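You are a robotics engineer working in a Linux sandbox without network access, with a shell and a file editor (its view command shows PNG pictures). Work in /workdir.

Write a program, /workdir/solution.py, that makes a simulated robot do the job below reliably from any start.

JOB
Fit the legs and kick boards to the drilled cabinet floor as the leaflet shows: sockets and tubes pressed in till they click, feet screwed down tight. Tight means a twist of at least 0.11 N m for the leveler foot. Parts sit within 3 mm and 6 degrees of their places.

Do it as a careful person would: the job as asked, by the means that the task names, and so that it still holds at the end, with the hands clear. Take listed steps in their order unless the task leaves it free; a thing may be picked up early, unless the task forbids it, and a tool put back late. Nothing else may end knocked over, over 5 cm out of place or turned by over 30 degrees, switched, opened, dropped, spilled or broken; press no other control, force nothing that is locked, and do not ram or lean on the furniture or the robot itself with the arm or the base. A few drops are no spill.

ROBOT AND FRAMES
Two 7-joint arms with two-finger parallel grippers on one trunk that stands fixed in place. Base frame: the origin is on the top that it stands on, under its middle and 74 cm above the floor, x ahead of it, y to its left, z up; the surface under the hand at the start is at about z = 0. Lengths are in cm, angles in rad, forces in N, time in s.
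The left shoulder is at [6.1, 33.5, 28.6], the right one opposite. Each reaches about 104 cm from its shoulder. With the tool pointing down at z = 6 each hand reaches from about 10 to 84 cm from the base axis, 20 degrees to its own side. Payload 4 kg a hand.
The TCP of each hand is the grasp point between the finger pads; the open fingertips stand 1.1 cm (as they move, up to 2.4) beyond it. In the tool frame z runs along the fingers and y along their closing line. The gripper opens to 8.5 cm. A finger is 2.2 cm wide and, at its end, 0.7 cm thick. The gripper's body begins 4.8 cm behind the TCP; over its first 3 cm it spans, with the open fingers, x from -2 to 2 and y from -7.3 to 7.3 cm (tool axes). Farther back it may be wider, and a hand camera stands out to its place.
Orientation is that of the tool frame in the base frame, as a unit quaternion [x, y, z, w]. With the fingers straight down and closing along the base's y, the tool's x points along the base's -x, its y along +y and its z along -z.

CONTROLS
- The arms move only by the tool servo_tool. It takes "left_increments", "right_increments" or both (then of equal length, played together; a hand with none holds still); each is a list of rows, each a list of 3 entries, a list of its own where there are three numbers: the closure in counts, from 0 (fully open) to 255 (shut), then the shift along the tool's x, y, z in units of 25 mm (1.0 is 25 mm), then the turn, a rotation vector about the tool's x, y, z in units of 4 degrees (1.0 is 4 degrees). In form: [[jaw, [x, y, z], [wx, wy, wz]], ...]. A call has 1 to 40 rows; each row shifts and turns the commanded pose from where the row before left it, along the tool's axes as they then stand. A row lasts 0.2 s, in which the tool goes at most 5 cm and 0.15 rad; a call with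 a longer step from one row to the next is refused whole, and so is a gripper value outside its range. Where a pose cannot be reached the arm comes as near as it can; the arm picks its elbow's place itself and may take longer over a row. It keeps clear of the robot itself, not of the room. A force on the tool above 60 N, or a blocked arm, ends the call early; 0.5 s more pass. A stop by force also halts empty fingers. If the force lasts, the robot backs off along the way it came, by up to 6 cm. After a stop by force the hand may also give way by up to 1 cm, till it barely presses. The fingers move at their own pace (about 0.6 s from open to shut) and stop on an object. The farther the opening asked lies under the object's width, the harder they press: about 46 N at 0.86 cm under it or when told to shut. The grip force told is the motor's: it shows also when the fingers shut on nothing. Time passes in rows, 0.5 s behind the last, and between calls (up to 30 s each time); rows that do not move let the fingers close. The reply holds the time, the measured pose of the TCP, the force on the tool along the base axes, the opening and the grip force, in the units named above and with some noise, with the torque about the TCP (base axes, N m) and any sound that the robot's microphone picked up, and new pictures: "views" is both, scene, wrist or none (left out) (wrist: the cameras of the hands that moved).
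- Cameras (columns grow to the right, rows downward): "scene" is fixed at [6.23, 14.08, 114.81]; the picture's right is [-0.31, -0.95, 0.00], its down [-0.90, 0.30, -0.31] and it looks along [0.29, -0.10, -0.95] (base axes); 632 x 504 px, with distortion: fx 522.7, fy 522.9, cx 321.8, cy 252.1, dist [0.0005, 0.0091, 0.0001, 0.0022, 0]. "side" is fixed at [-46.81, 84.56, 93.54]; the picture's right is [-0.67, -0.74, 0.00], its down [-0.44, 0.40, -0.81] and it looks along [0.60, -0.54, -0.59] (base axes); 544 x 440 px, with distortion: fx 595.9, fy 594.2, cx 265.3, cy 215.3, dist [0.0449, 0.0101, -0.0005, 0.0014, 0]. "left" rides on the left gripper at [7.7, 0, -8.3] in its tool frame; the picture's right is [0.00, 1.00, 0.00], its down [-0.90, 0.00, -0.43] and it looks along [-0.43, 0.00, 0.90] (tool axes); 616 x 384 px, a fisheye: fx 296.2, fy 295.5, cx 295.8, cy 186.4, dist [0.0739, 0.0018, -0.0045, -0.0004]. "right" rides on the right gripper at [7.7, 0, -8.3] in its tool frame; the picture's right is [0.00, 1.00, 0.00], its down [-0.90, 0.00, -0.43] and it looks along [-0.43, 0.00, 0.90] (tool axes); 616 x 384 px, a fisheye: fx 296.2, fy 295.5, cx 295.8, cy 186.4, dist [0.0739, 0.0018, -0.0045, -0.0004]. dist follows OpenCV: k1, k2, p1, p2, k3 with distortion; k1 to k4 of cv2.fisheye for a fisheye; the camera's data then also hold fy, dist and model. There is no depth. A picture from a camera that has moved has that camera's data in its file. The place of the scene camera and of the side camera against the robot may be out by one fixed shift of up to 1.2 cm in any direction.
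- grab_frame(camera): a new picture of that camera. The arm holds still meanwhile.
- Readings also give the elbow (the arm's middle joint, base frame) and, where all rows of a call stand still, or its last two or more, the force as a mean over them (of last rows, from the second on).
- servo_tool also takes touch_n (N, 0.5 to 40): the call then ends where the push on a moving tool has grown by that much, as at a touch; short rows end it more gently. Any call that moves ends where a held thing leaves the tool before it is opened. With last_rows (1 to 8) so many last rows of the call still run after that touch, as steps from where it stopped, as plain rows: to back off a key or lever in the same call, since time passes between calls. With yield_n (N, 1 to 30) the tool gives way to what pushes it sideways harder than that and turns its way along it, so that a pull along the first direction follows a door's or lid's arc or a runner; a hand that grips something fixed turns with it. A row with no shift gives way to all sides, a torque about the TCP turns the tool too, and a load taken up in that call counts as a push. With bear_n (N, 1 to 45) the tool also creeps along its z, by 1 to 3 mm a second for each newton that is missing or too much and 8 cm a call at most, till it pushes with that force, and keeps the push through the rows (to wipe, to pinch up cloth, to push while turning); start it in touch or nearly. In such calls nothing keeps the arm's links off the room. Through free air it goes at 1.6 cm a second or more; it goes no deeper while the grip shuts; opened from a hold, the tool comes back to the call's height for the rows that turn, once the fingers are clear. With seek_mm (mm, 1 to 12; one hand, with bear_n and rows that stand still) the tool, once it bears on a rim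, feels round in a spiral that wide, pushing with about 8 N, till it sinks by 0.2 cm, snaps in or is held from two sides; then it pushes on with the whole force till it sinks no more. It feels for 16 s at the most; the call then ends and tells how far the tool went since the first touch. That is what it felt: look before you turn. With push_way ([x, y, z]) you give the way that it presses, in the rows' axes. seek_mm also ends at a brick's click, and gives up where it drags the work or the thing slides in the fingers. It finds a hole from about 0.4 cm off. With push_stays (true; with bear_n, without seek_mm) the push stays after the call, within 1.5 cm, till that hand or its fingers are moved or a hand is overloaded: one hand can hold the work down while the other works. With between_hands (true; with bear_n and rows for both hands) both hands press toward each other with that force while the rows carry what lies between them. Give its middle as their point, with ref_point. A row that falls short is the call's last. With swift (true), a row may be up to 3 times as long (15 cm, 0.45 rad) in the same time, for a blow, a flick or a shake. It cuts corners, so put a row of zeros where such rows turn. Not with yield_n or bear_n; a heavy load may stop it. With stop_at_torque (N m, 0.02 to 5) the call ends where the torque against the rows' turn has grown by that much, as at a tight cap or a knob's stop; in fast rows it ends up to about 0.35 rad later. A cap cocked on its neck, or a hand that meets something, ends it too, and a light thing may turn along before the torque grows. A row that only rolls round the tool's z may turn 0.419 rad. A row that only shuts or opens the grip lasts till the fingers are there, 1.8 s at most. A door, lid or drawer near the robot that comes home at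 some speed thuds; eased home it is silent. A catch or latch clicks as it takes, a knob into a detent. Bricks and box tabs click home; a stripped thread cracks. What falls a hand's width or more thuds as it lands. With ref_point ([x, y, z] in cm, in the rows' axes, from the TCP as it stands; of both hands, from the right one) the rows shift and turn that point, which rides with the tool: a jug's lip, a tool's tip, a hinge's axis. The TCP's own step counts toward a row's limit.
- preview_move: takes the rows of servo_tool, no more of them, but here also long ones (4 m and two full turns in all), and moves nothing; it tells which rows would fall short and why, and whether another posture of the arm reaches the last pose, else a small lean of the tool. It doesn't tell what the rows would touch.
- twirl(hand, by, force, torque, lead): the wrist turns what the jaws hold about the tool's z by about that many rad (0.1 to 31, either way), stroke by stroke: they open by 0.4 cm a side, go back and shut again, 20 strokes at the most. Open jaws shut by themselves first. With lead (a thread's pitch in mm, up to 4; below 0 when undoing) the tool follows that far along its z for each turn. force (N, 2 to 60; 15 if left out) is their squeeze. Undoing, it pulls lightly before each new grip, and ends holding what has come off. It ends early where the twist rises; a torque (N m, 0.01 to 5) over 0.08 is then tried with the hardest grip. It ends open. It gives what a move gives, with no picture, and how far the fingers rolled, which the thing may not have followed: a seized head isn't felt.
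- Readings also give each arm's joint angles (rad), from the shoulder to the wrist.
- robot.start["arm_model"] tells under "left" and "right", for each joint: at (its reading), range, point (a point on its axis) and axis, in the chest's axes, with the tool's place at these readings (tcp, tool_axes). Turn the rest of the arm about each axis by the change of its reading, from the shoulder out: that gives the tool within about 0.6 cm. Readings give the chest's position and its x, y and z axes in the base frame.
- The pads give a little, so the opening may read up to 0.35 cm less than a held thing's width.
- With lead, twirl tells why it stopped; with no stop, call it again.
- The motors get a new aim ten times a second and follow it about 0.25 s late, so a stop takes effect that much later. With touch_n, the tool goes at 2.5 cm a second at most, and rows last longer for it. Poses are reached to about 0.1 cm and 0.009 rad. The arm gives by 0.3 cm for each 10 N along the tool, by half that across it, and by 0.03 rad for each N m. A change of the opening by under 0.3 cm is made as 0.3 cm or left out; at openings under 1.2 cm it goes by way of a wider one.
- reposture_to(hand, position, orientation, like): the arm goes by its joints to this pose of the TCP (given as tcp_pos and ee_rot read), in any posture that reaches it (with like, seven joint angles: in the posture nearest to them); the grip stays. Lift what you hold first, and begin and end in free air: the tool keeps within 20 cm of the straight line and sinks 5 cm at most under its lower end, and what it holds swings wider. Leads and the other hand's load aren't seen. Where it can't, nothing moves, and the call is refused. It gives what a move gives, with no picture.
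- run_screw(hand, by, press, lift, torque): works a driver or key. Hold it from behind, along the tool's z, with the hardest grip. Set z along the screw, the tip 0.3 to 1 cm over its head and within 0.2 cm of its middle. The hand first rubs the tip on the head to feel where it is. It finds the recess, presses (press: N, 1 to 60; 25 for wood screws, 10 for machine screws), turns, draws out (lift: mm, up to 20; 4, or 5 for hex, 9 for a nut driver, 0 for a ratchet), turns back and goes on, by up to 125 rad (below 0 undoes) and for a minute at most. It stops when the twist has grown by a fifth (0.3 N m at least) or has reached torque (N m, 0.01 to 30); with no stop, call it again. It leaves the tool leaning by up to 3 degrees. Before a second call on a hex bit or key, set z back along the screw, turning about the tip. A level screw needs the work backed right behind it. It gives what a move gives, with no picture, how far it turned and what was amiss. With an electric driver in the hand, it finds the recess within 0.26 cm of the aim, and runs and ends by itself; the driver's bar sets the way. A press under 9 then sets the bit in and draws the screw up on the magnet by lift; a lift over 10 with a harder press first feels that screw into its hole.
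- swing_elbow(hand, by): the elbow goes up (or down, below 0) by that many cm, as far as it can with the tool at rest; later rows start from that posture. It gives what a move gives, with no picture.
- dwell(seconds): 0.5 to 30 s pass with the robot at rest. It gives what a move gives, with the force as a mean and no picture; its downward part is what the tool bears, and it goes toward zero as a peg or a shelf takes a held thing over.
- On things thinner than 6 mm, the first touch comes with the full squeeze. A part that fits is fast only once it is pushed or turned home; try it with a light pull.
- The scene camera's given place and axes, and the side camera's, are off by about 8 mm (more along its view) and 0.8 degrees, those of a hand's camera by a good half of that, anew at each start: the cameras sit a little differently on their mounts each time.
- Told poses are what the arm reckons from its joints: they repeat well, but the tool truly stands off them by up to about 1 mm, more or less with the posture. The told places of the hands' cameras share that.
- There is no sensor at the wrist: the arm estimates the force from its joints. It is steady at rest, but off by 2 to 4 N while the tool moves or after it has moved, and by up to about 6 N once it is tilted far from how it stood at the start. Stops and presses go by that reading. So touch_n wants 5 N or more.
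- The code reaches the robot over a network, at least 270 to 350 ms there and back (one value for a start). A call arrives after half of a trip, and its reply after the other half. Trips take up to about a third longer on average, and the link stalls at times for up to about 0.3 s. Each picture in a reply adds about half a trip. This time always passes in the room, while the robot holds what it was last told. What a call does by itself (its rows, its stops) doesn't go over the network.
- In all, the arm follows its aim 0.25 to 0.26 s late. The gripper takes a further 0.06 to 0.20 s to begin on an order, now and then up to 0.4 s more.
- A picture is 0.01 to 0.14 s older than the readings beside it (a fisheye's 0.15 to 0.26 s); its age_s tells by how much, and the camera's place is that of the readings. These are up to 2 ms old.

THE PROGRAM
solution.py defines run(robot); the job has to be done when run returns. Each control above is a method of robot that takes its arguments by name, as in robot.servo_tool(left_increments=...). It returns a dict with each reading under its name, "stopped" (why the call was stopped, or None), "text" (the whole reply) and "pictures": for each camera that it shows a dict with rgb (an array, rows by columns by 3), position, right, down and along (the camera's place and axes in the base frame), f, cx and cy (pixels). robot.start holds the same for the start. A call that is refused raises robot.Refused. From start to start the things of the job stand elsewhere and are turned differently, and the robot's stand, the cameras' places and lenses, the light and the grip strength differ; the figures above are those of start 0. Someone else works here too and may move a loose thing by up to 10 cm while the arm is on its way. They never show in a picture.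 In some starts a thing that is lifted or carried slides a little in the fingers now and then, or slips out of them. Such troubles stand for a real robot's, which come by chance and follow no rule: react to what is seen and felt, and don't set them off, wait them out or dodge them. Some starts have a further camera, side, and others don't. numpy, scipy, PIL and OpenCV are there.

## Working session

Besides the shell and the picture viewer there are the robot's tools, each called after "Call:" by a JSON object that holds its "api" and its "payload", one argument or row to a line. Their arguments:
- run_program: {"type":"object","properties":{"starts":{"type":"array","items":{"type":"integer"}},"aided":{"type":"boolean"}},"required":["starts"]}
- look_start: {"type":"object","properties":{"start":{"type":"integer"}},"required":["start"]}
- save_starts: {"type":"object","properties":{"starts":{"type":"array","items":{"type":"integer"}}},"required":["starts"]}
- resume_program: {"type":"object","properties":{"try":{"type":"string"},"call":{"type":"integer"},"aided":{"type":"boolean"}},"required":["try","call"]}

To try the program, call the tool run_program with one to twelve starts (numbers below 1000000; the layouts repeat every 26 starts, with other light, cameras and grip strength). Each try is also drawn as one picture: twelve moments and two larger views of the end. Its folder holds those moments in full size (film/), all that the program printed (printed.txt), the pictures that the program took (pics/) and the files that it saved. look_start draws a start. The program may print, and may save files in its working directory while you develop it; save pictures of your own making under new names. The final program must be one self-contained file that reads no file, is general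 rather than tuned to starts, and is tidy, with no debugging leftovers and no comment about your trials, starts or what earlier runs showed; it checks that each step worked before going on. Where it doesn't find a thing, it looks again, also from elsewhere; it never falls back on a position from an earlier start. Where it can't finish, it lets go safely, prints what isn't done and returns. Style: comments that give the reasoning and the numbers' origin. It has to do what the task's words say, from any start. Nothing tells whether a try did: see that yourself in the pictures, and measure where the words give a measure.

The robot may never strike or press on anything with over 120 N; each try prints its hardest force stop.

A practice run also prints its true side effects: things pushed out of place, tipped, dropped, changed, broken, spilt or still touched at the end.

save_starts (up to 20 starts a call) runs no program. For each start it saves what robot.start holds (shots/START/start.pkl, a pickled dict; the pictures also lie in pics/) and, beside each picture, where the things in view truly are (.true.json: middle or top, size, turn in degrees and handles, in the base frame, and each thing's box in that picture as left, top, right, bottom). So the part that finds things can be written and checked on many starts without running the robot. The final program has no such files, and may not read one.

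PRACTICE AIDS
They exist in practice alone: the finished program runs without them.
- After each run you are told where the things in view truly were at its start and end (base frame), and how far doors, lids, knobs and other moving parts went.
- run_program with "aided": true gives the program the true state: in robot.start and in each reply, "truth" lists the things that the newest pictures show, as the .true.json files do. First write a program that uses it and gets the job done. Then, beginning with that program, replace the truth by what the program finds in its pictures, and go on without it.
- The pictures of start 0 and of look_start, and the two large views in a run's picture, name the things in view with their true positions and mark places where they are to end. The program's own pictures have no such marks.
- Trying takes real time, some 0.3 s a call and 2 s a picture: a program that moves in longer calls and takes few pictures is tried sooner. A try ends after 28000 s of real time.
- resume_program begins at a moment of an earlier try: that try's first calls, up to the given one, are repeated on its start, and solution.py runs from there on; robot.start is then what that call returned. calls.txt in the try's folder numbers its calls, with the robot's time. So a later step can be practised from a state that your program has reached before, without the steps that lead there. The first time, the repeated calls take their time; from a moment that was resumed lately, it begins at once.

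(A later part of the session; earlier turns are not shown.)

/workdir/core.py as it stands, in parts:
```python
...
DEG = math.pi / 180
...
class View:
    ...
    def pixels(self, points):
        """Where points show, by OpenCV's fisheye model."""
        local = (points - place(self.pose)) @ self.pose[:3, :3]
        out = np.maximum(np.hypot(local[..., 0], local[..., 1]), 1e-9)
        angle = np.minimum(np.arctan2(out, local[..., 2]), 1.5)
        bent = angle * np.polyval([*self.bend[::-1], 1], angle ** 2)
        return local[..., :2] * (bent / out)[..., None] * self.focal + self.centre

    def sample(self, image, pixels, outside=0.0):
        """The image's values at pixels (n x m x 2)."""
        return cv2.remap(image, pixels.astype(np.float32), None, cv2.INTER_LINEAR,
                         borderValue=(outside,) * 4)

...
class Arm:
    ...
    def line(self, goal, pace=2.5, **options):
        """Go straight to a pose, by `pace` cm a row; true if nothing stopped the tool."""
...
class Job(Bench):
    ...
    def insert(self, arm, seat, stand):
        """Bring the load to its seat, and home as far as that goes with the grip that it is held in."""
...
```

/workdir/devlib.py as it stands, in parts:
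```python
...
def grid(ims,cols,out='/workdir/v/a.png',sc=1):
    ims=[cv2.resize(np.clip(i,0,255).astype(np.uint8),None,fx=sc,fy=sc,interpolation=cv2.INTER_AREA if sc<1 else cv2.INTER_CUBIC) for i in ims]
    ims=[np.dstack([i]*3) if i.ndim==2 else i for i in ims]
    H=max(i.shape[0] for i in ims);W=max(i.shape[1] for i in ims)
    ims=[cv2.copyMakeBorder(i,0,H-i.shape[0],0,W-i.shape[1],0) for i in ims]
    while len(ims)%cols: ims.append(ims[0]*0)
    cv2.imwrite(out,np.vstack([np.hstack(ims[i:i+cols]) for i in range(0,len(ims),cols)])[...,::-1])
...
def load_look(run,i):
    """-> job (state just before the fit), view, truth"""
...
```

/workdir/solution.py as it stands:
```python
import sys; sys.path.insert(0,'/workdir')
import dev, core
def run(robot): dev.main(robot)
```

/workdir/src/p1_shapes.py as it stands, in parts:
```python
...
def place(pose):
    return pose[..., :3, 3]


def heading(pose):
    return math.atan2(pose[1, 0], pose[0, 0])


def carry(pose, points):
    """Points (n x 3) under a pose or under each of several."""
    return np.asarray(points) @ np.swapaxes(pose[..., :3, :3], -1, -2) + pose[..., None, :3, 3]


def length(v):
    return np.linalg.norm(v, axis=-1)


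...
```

View /workdir/v/a.png

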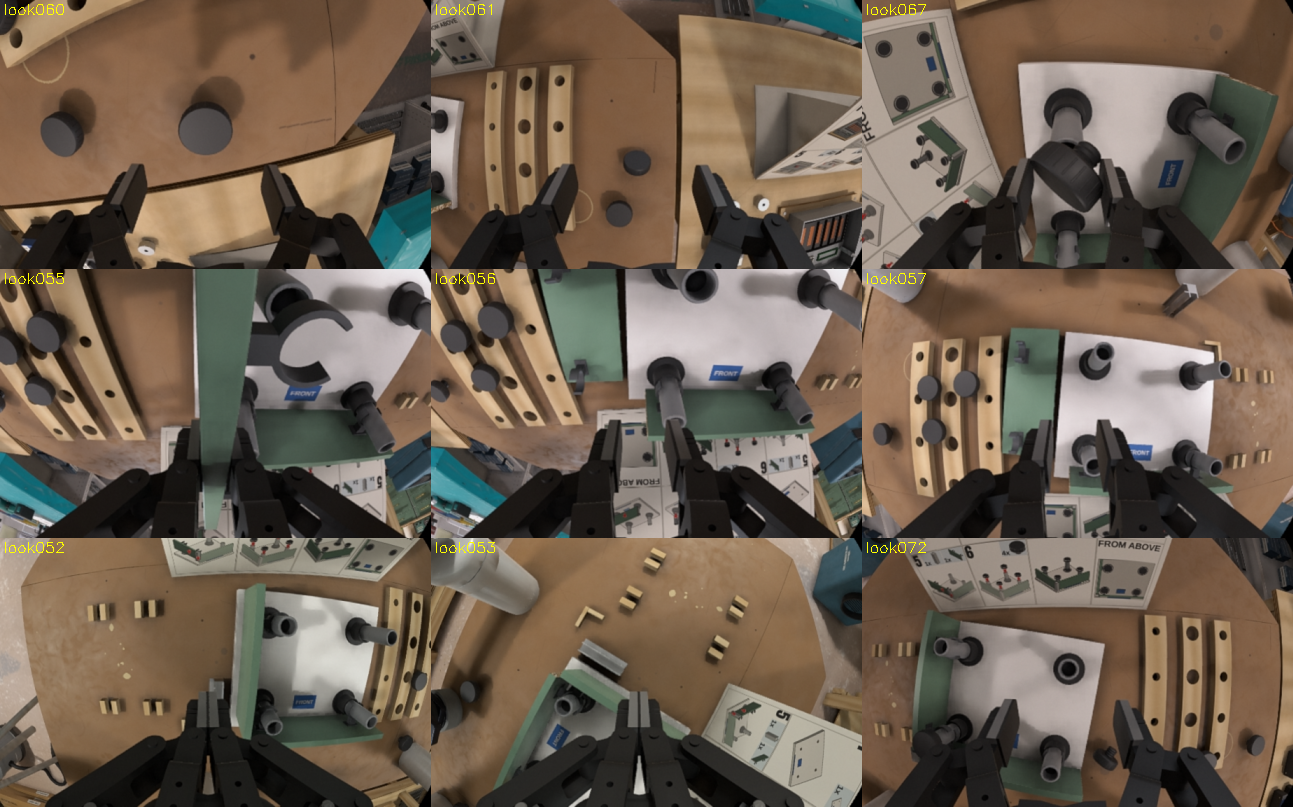

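```bash
cd /workdir && cat > dev/mosaic.py <<'EOF'
import sys; sys.path.insert(0,'/workdir')
from devlib import *
ims=[]
for run in sys.argv[1:]:
    job,_,_=load_look(run,14); racks=[t for t in job.furniture if t.kind=='racks'][0]
    views=[load_look(run,i)[1] for i in range(8)]
    for v in views: v.arm=[a for a in job.arms if a.side==v.arm.side][0]
    g=np.stack(np.meshgrid(np.arange(60,-70,-.4),np.arange(120,-70,-.4),0,indexing='ij'),-1)[:,:,0]
    P=carry(racks.pose,g.reshape(-1,3)).reshape(g.shape); tot=0; w=1e-6
    for v in views:
        px=v.pixels(P); d=length(P-place(v.pose)); ok=(v.sample(v.depth,np.round(px))>d)*(45/d)**6
        tot=tot+ok[...,None]*v.sample(v.rgb,px); w=w+ok
    im=np.ascontiguousarray((tot/w[...,None]).astype(np.uint8))
    for x in range(-60,61,20): cv2.line(im,(0,int((60-x)/.4)),(8,int((60-x)/.4)),(255,255,0)); cv2.putText(im,str(x),(9,int((60-x)/.4)+4),0,.35,(255,255,0))
    for y in range(-60,121,20): cv2.line(im,(int((120-y)/.4),0),(int((120-y)/.4),8),(255,255,0)); cv2.putText(im,str(y),(int((120-y)/.4)-8,19),0,.35,(255,255,0))
    ims.append(im); print(run,place(racks.pose),heading(racks.pose)/DEG)
grid(ims,3,sc=1)
EOF
python3 dev/mosaic.py 016_start3 016_start11 016_start14 016_start24 016_start18 016_start6
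```

```text
016_start3 [ 37.48 -27.53  -0.  ] -0.050934323148260026
016_start11 [ 27.51 -37.6    0.  ] 0.00180812556224993
016_start14 [ 37.49 -47.57   0.  ] -0.08272022736266586
016_start24 [ 32.55 -22.6    0.  ] 0.011378104523775075
016_start18 [ 32.36 -12.48   0.  ] 0.014643363683799602
016_start6 [ 37.48 -17.52  -0.  ] -0.08676916823177819
```

View /workdir/v/a.png

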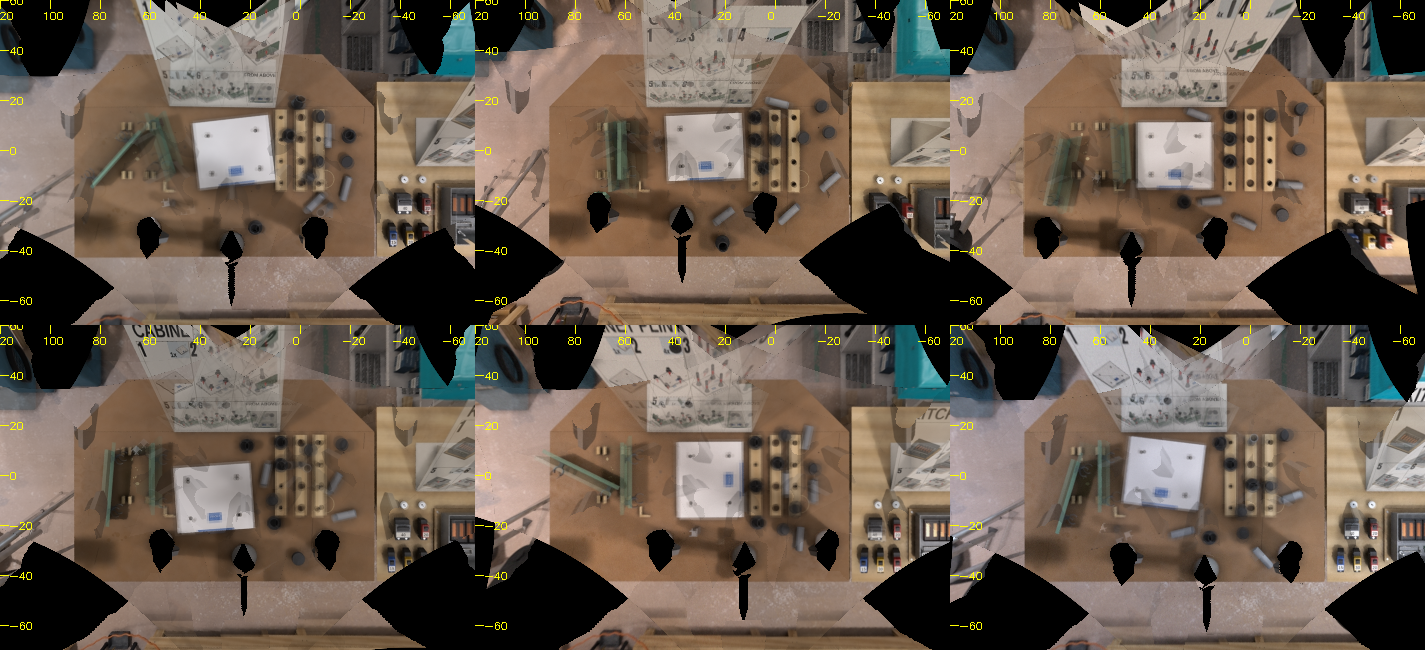

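```bash
cd /workdir && wc src/*.py && cat build.sh res.sh
```

```text
   15    72   457 src/p0_head.py
  256  1503 10627 src/p1_shapes.py
  118  1025  6960 src/p2_arm.py
  394  2752 21417 src/p3_vision.py
  261  1529 13199 src/p4_motion.py
  163  1356  9511 src/p5_plan.py
  283  1819 14996 src/p6_bench.py
  389  2343 19030 src/p7_job.py
 1879 12399 96197 total
#!/bin/sh
cd /workdir; cat src/p*.py > core.py; python3 -c "import core"
#!/bin/sh
# res.sh folder n : make solution.py resume from a checkpoint
cat > /workdir/solution.py <<EOF
import sys; sys.path.insert(0,'/workdir')
import dev, core
def run(robot): dev.main(robot$( [ -n "$1" ] && echo ", resume=('$1', $2)"))
EOF
```

```bash
cd /workdir && cat src/p0_head.py src/p1_shapes.py
```

```text
"""Fit legs and kick boards to a drilled cabinet floor with a two-armed robot.

The leaflet's order is kept: sockets, tubes, long board, short board with corner connector, feet.
Lengths are in cm, angles in rad, forces in N; poses are 4 x 4 matrices in the base frame.
"""
import collections
import functools
import itertools
import math

import cv2
import numpy as np
from scipy.sparse.csgraph import dijkstra
from scipy.spatial.transform import Rotation


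# ======================================================================== poses and solids

X, Y, Z = np.eye(3)
DEG = math.pi / 180


def shift(v):
    """The pose(s) that shift by v."""
    v = np.asarray(v, float)
    pose = np.tile(np.eye(4), v.shape[:-1] + (1, 1))
    pose[..., :3, 3] = v
    return pose


def turn(axis, angle):
    """The pose(s) that turn about a unit axis through the origin."""
    k = np.cross(np.eye(3), axis)
    angle = np.asarray(angle, float)[..., None, None]
    pose = np.tile(np.eye(4), angle.shape[:-2] + (1, 1))
    pose[..., :3, :3] += np.sin(angle) * k + (1 - np.cos(angle)) * (k @ k)
    return pose


def twist(shift_and_rotvec):
    """The pose of a shift and a rotation vector."""
    pose = shift(shift_and_rotvec[:3])
    pose[:3, :3] = Rotation.from_rotvec(shift_and_rotvec[3:]).as_matrix()
    return pose


def flat(x, y, yaw, z=0.0):
    return shift([x, y, z]) @ turn(Z, yaw)


def inv(pose):
    return np.linalg.inv(pose)


def place(pose):
    return pose[..., :3, 3]


def heading(pose):
    return math.atan2(pose[1, 0], pose[0, 0])


def carry(pose, points):
    """Points (n x 3) under a pose or under each of several."""
    return np.asarray(points) @ np.swapaxes(pose[..., :3, :3], -1, -2) + pose[..., None, :3, 3]


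def length(v):
    return np.linalg.norm(v, axis=-1)


def unit(v):
    return v / np.maximum(length(v), 1e-9)[..., None]


def apart(a, b):
    """Distance and angle between two poses."""
    return length(place(a) - place(b)), Rotation.from_matrix(a[:3, :3].T @ b[:3, :3]).magnitude()


def between(a, b, share):
    """The pose at that share of the straight way from a to b."""
    rotvec = Rotation.from_matrix(a[:3, :3].T @ b[:3, :3]).as_rotvec()
    return shift(share * (place(b) - place(a))) @ a @ twist([0, 0, 0, *(share * rotvec)])


class Solid(collections.namedtuple("Solid", "pose half round")):
    """A box or (round) a cylinder along its z, by its middle and half sizes."""

    def moved(self, pose):
        return Solid(pose @ self.pose, self.half, self.round)

    def grown(self, by):
        return Solid(self.pose, self.half + by, self.round)

    def distance(self, points):
        """Signed distance of points from the surface."""
        local = np.abs((points - place(self.pose)) @ self.pose[:3, :3])
        if self.round:
            over = np.stack([np.hypot(local[:, 0], local[:, 1]), local[:, 2]], 1) - self.half[1:]
        else:
            over = local - self.half
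        return length(np.maximum(over, 0)) + np.minimum(over.max(1), 0)

    def hides(self, eye, points):
        """Which points the solid hides from the eye."""
        o = (eye - place(self.pose)) @ self.pose[:3, :3]
        d = (points - eye) @ self.pose[:3, :3] + 1e-9
        a, b = (-self.half - o) / d, (self.half - o) / d
        enter, leave = np.minimum(a, b).max(1), np.maximum(a, b).min(1)
        if self.round:
            dd = d[:, 0] ** 2 + d[:, 1] ** 2
            middle = -(d[:, :2] @ o[:2]) / dd
            chord = np.sqrt(np.maximum(middle ** 2 - (o[:2] @ o[:2] - self.half[0] ** 2) / dd, 0))
            enter, leave = np.maximum(enter, middle - chord), np.minimum(leave, middle + chord)
        return (enter < leave) & (enter < 1) & (leave > 0)

    def pieces(self):
        """The solid cut into pieces that are short enough to look straight in a fisheye picture."""
        counts = np.ceil(self.half / 5).astype(int)
        if self.round:
            counts[:2] = 1
        half = self.half / counts
        return [Solid(self.pose @ shift((2 * np.array(index) + 1) * half - self.half), half, self.round)
                for index in np.ndindex(*counts)]

    def corners(self):
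        """Points whose hull is the solid."""
        if self.round:
            around = np.arange(16) * math.pi / 8
            local = [(math.cos(a), math.sin(a), z) for z in (-1, 1) for a in around]
        else:
            local = list(itertools.product((-1, 1), repeat=3))
        return carry(self.pose, local * self.half)


def box(x0, x1, y0, y1, z0, z1):
    low, high = np.array([x0, y0, z0], float), np.array([x1, y1, z1], float)
    return Solid(shift((low + high) / 2), np.abs(high - low) / 2, False)


def cylinder(radius, z0, z1, x=0.0, y=0.0):
    return Solid(shift([x, y, (z0 + z1) / 2]), np.array([radius, radius, (z1 - z0) / 2]), True)


def gaps(points, radii, solids, far=3.0):
    """The least gap, up to `far`, between each set of balls (n x m x 3) and the solids."""
    points, radii = points.reshape(-1, 3), np.broadcast_to(radii, points.shape[:-1])
    count, radii = radii.shape, radii.ravel()
    gap = np.full(len(points), far)
    x, y, low = points[:, 0].copy(), points[:, 1].copy(), points[:, 2] - radii - far
    for solid in solids:
        extent = np.abs(solid.pose[:3, :3]) @ solid.half
        middle = place(solid.pose)
        near = np.flatnonzero(low < middle[2] + extent[2])
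        near = near[np.abs(y[near] - middle[1]) < extent[1] + far + radii[near]]
        near = near[np.abs(x[near] - middle[0]) < extent[0] + far + radii[near]]
        if len(near):
            gap[near] = np.minimum(gap[near], solid.distance(points[near]) - radii[near])
    return gap.reshape(count).min(-1)


# ======================================================================== the kit and the bench
# Sizes were measured in calibrated hand-camera pictures and by touch. Each part's origin lies in
# the middle of the end that goes down, with z up as the part is fitted.

FLOOR_TOP = 1.8
HOLES = [(-9.5, -7.5), (9.5, -7.5), (-9.5, 7.5), (9.5, 7.5)]    # the front is the floor's -y side
PITCH = 0.4                          # of a foot's thread, which has three turns
CLIP_OUT = 3.95                      # from a board's middle plane to the axes of its clips
CLIPS = {"long board": ((-10.6, 8.4), 3.4, 4.6), "short board": ((-6.4, 8.6), 4.8, 6.0)}   # x, z, z


def board_shape(kind, half_length):
    along, z0, z1 = CLIPS[kind]
    return ([box(-half_length, half_length, -0.6, 0.6, 0, 9)]
            + [box(x - 0.75, x + 0.75, 0.6, CLIP_OUT - 1.7, z0, z1) for x in along]
            + [cylinder(1.85, z0, z1, x, CLIP_OUT) for x in along])


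SHAPES = {
    "floor": [box(-15, 15, -13, 13, 0, FLOOR_TOP)],
    "socket": [cylinder(0.7, 0, 1.2), cylinder(2.8, 1.2, 1.6), cylinder(1.88, 1.6, 4.2)],
    "tube": [cylinder(1.4, 0.12, 8.98), cylinder(1.06, 0, 9.1)],     # bevelled ends, one with a bore
    "foot": [cylinder(0.9, 0, 1.6), cylinder(2.3, 1.6, 3.4)],       # the ribs of its pad stand out to 2.4
    "long board": board_shape("long board", 13.6),
    "short board": board_shape("short board", 11.6),
    # A square core with two channels, open toward +x and +y, between fins.
    "connector": [box(-0.9, 0.9, -0.9, 0.9, 0, 9),
                  box(0.9, 1.7, -0.9, -0.7, 0, 9), box(0.9, 1.7, 0.7, 0.9, 0, 9),
                  box(-0.9, -0.7, 0.9, 1.7, 0, 9), box(0.7, 0.9, 0.9, 1.7, 0, 9)],
    "racks": [box(-16, 16, y - 2.25, y + 2.25, 0, top) for y, top in ((8, 1.4), (0, 1.4), (-7.5, 1.8))],
    # The leaflet leans back from its lower edge (the origin) on a stand behind it.
    "leaflet": [box(0, 31.2, -21, 21, -0.1, 0.1).moved(turn(Y, -60 * DEG)), box(0, 17, -21, 21, 0, 0.2)],
}
ROUND = ("socket", "tube", "foot")
BOARDS = ("long board", "short board")

# The places in the floor's frame, as the leaflet's view from above has them. The connector's core
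# clears the boards' ends by only 0.05 cm, so they are set 0.12 cm off it, within the play of their clips.
CORNER = (HOLES[0][0] - CLIP_OUT, HOLES[0][1] - CLIP_OUT)
SEATS = {
    "socket": [shift([x, y, 0.6]) for x, y in HOLES],
    "tube": [shift([x, y, 2.3]) for x, y in HOLES],
    "foot": [shift([x, y, 9.8]) for x, y in HOLES],
    "long board": [flat(1.1 + 0.12, CORNER[1], 0, FLOOR_TOP)],
    "short board": [flat(CORNER[0], 1.1 + 0.12, -math.pi / 2, FLOOR_TOP)],
    "connector": [flat(*CORNER, 0, FLOOR_TOP)],
}

# How far over its seat a part first meets what it goes into or over.
ENTRY = {"socket": 1.2, "tube": 2.5, "long board": 6.2, "short board": 4.8, "connector": 9.0, "foot": 1.6}
# How far over its seat it is let go: a foot lies on the start of its thread, and the connector
# slides down the rest by itself, as one finger is then just over a board.
PROUD = {"connector": 2.4, "foot": 1.2}

BENCH_EDGE = -70                     # the next bench, with things of its own, lies beyond this y

# The robot's camera post (foot, plate, leaning pole) and the two columns that carry the arms.
POST = [cylinder(5.3, 0, 7), cylinder(4, 7, 11), box(-13, 8, -3.2, 3.2, 9, 13),
        cylinder(2.4, 0, 100).moved(shift([0, 0, 11]) @ turn(Y, -15.5 * DEG))]
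COLUMNS = {side: [cylinder(4.9, 0, 28, 6, y), box(-1, 6, y - 3.6, y + 3.6, 0, 9)]
           for side, y in (("left", 33), ("right", -33))}


class Thing:
    """A part or a piece of furniture; a fitted part has a seat, its pose in the floor's frame."""

    def __init__(self, kind, pose, seat=None):
        self.kind, self.pose, self.seat = kind, pose, seat
        self.score = 0.0             # how well it matched the pictures
        self.bore = 0.0              # of a tube: the evidence that its open end is its top
        self.home = False            # it is fitted for good: clicked in, screwed tight
        self.lost = False            # it has gone to a place not yet known
        self.tried = []              # tool poses in which a hand has gone for it
        self.offered = 0             # how often it has been brought to a seat since it was picked up

    @property
    def checked(self):
        """Whether it is known which end is which."""
        return self.kind != "tube" or self.bore >= 0.2

    def solids(self):
        return [solid.moved(self.pose) for solid in SHAPES[self.kind]]

    def middle(self):
        return place(self.pose @ shift([0, 0, height(self.kind) / 2]))


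def solids_of(things):
    return [solid for thing in things for solid in thing.solids()]


def height(kind):
    return max(solid.pose[2, 3] + solid.half[2] for solid in SHAPES[kind])


def balls(kind):
    """Small balls all over a part, to check its way while it is carried."""
    points = []
    for solid in SHAPES[kind]:
        steps = [np.linspace(-h, h, 2 + int(h)) for h in solid.half]
        if solid.round:
            around = np.arange(8) * math.pi / 4
            local = [(solid.half[0] * math.cos(a), solid.half[0] * math.sin(a), z)
                     for a in around for z in steps[2]]
        else:
            local = list(itertools.product(*steps))
        points.append(carry(solid.pose, local))
    return np.vstack(points)
```

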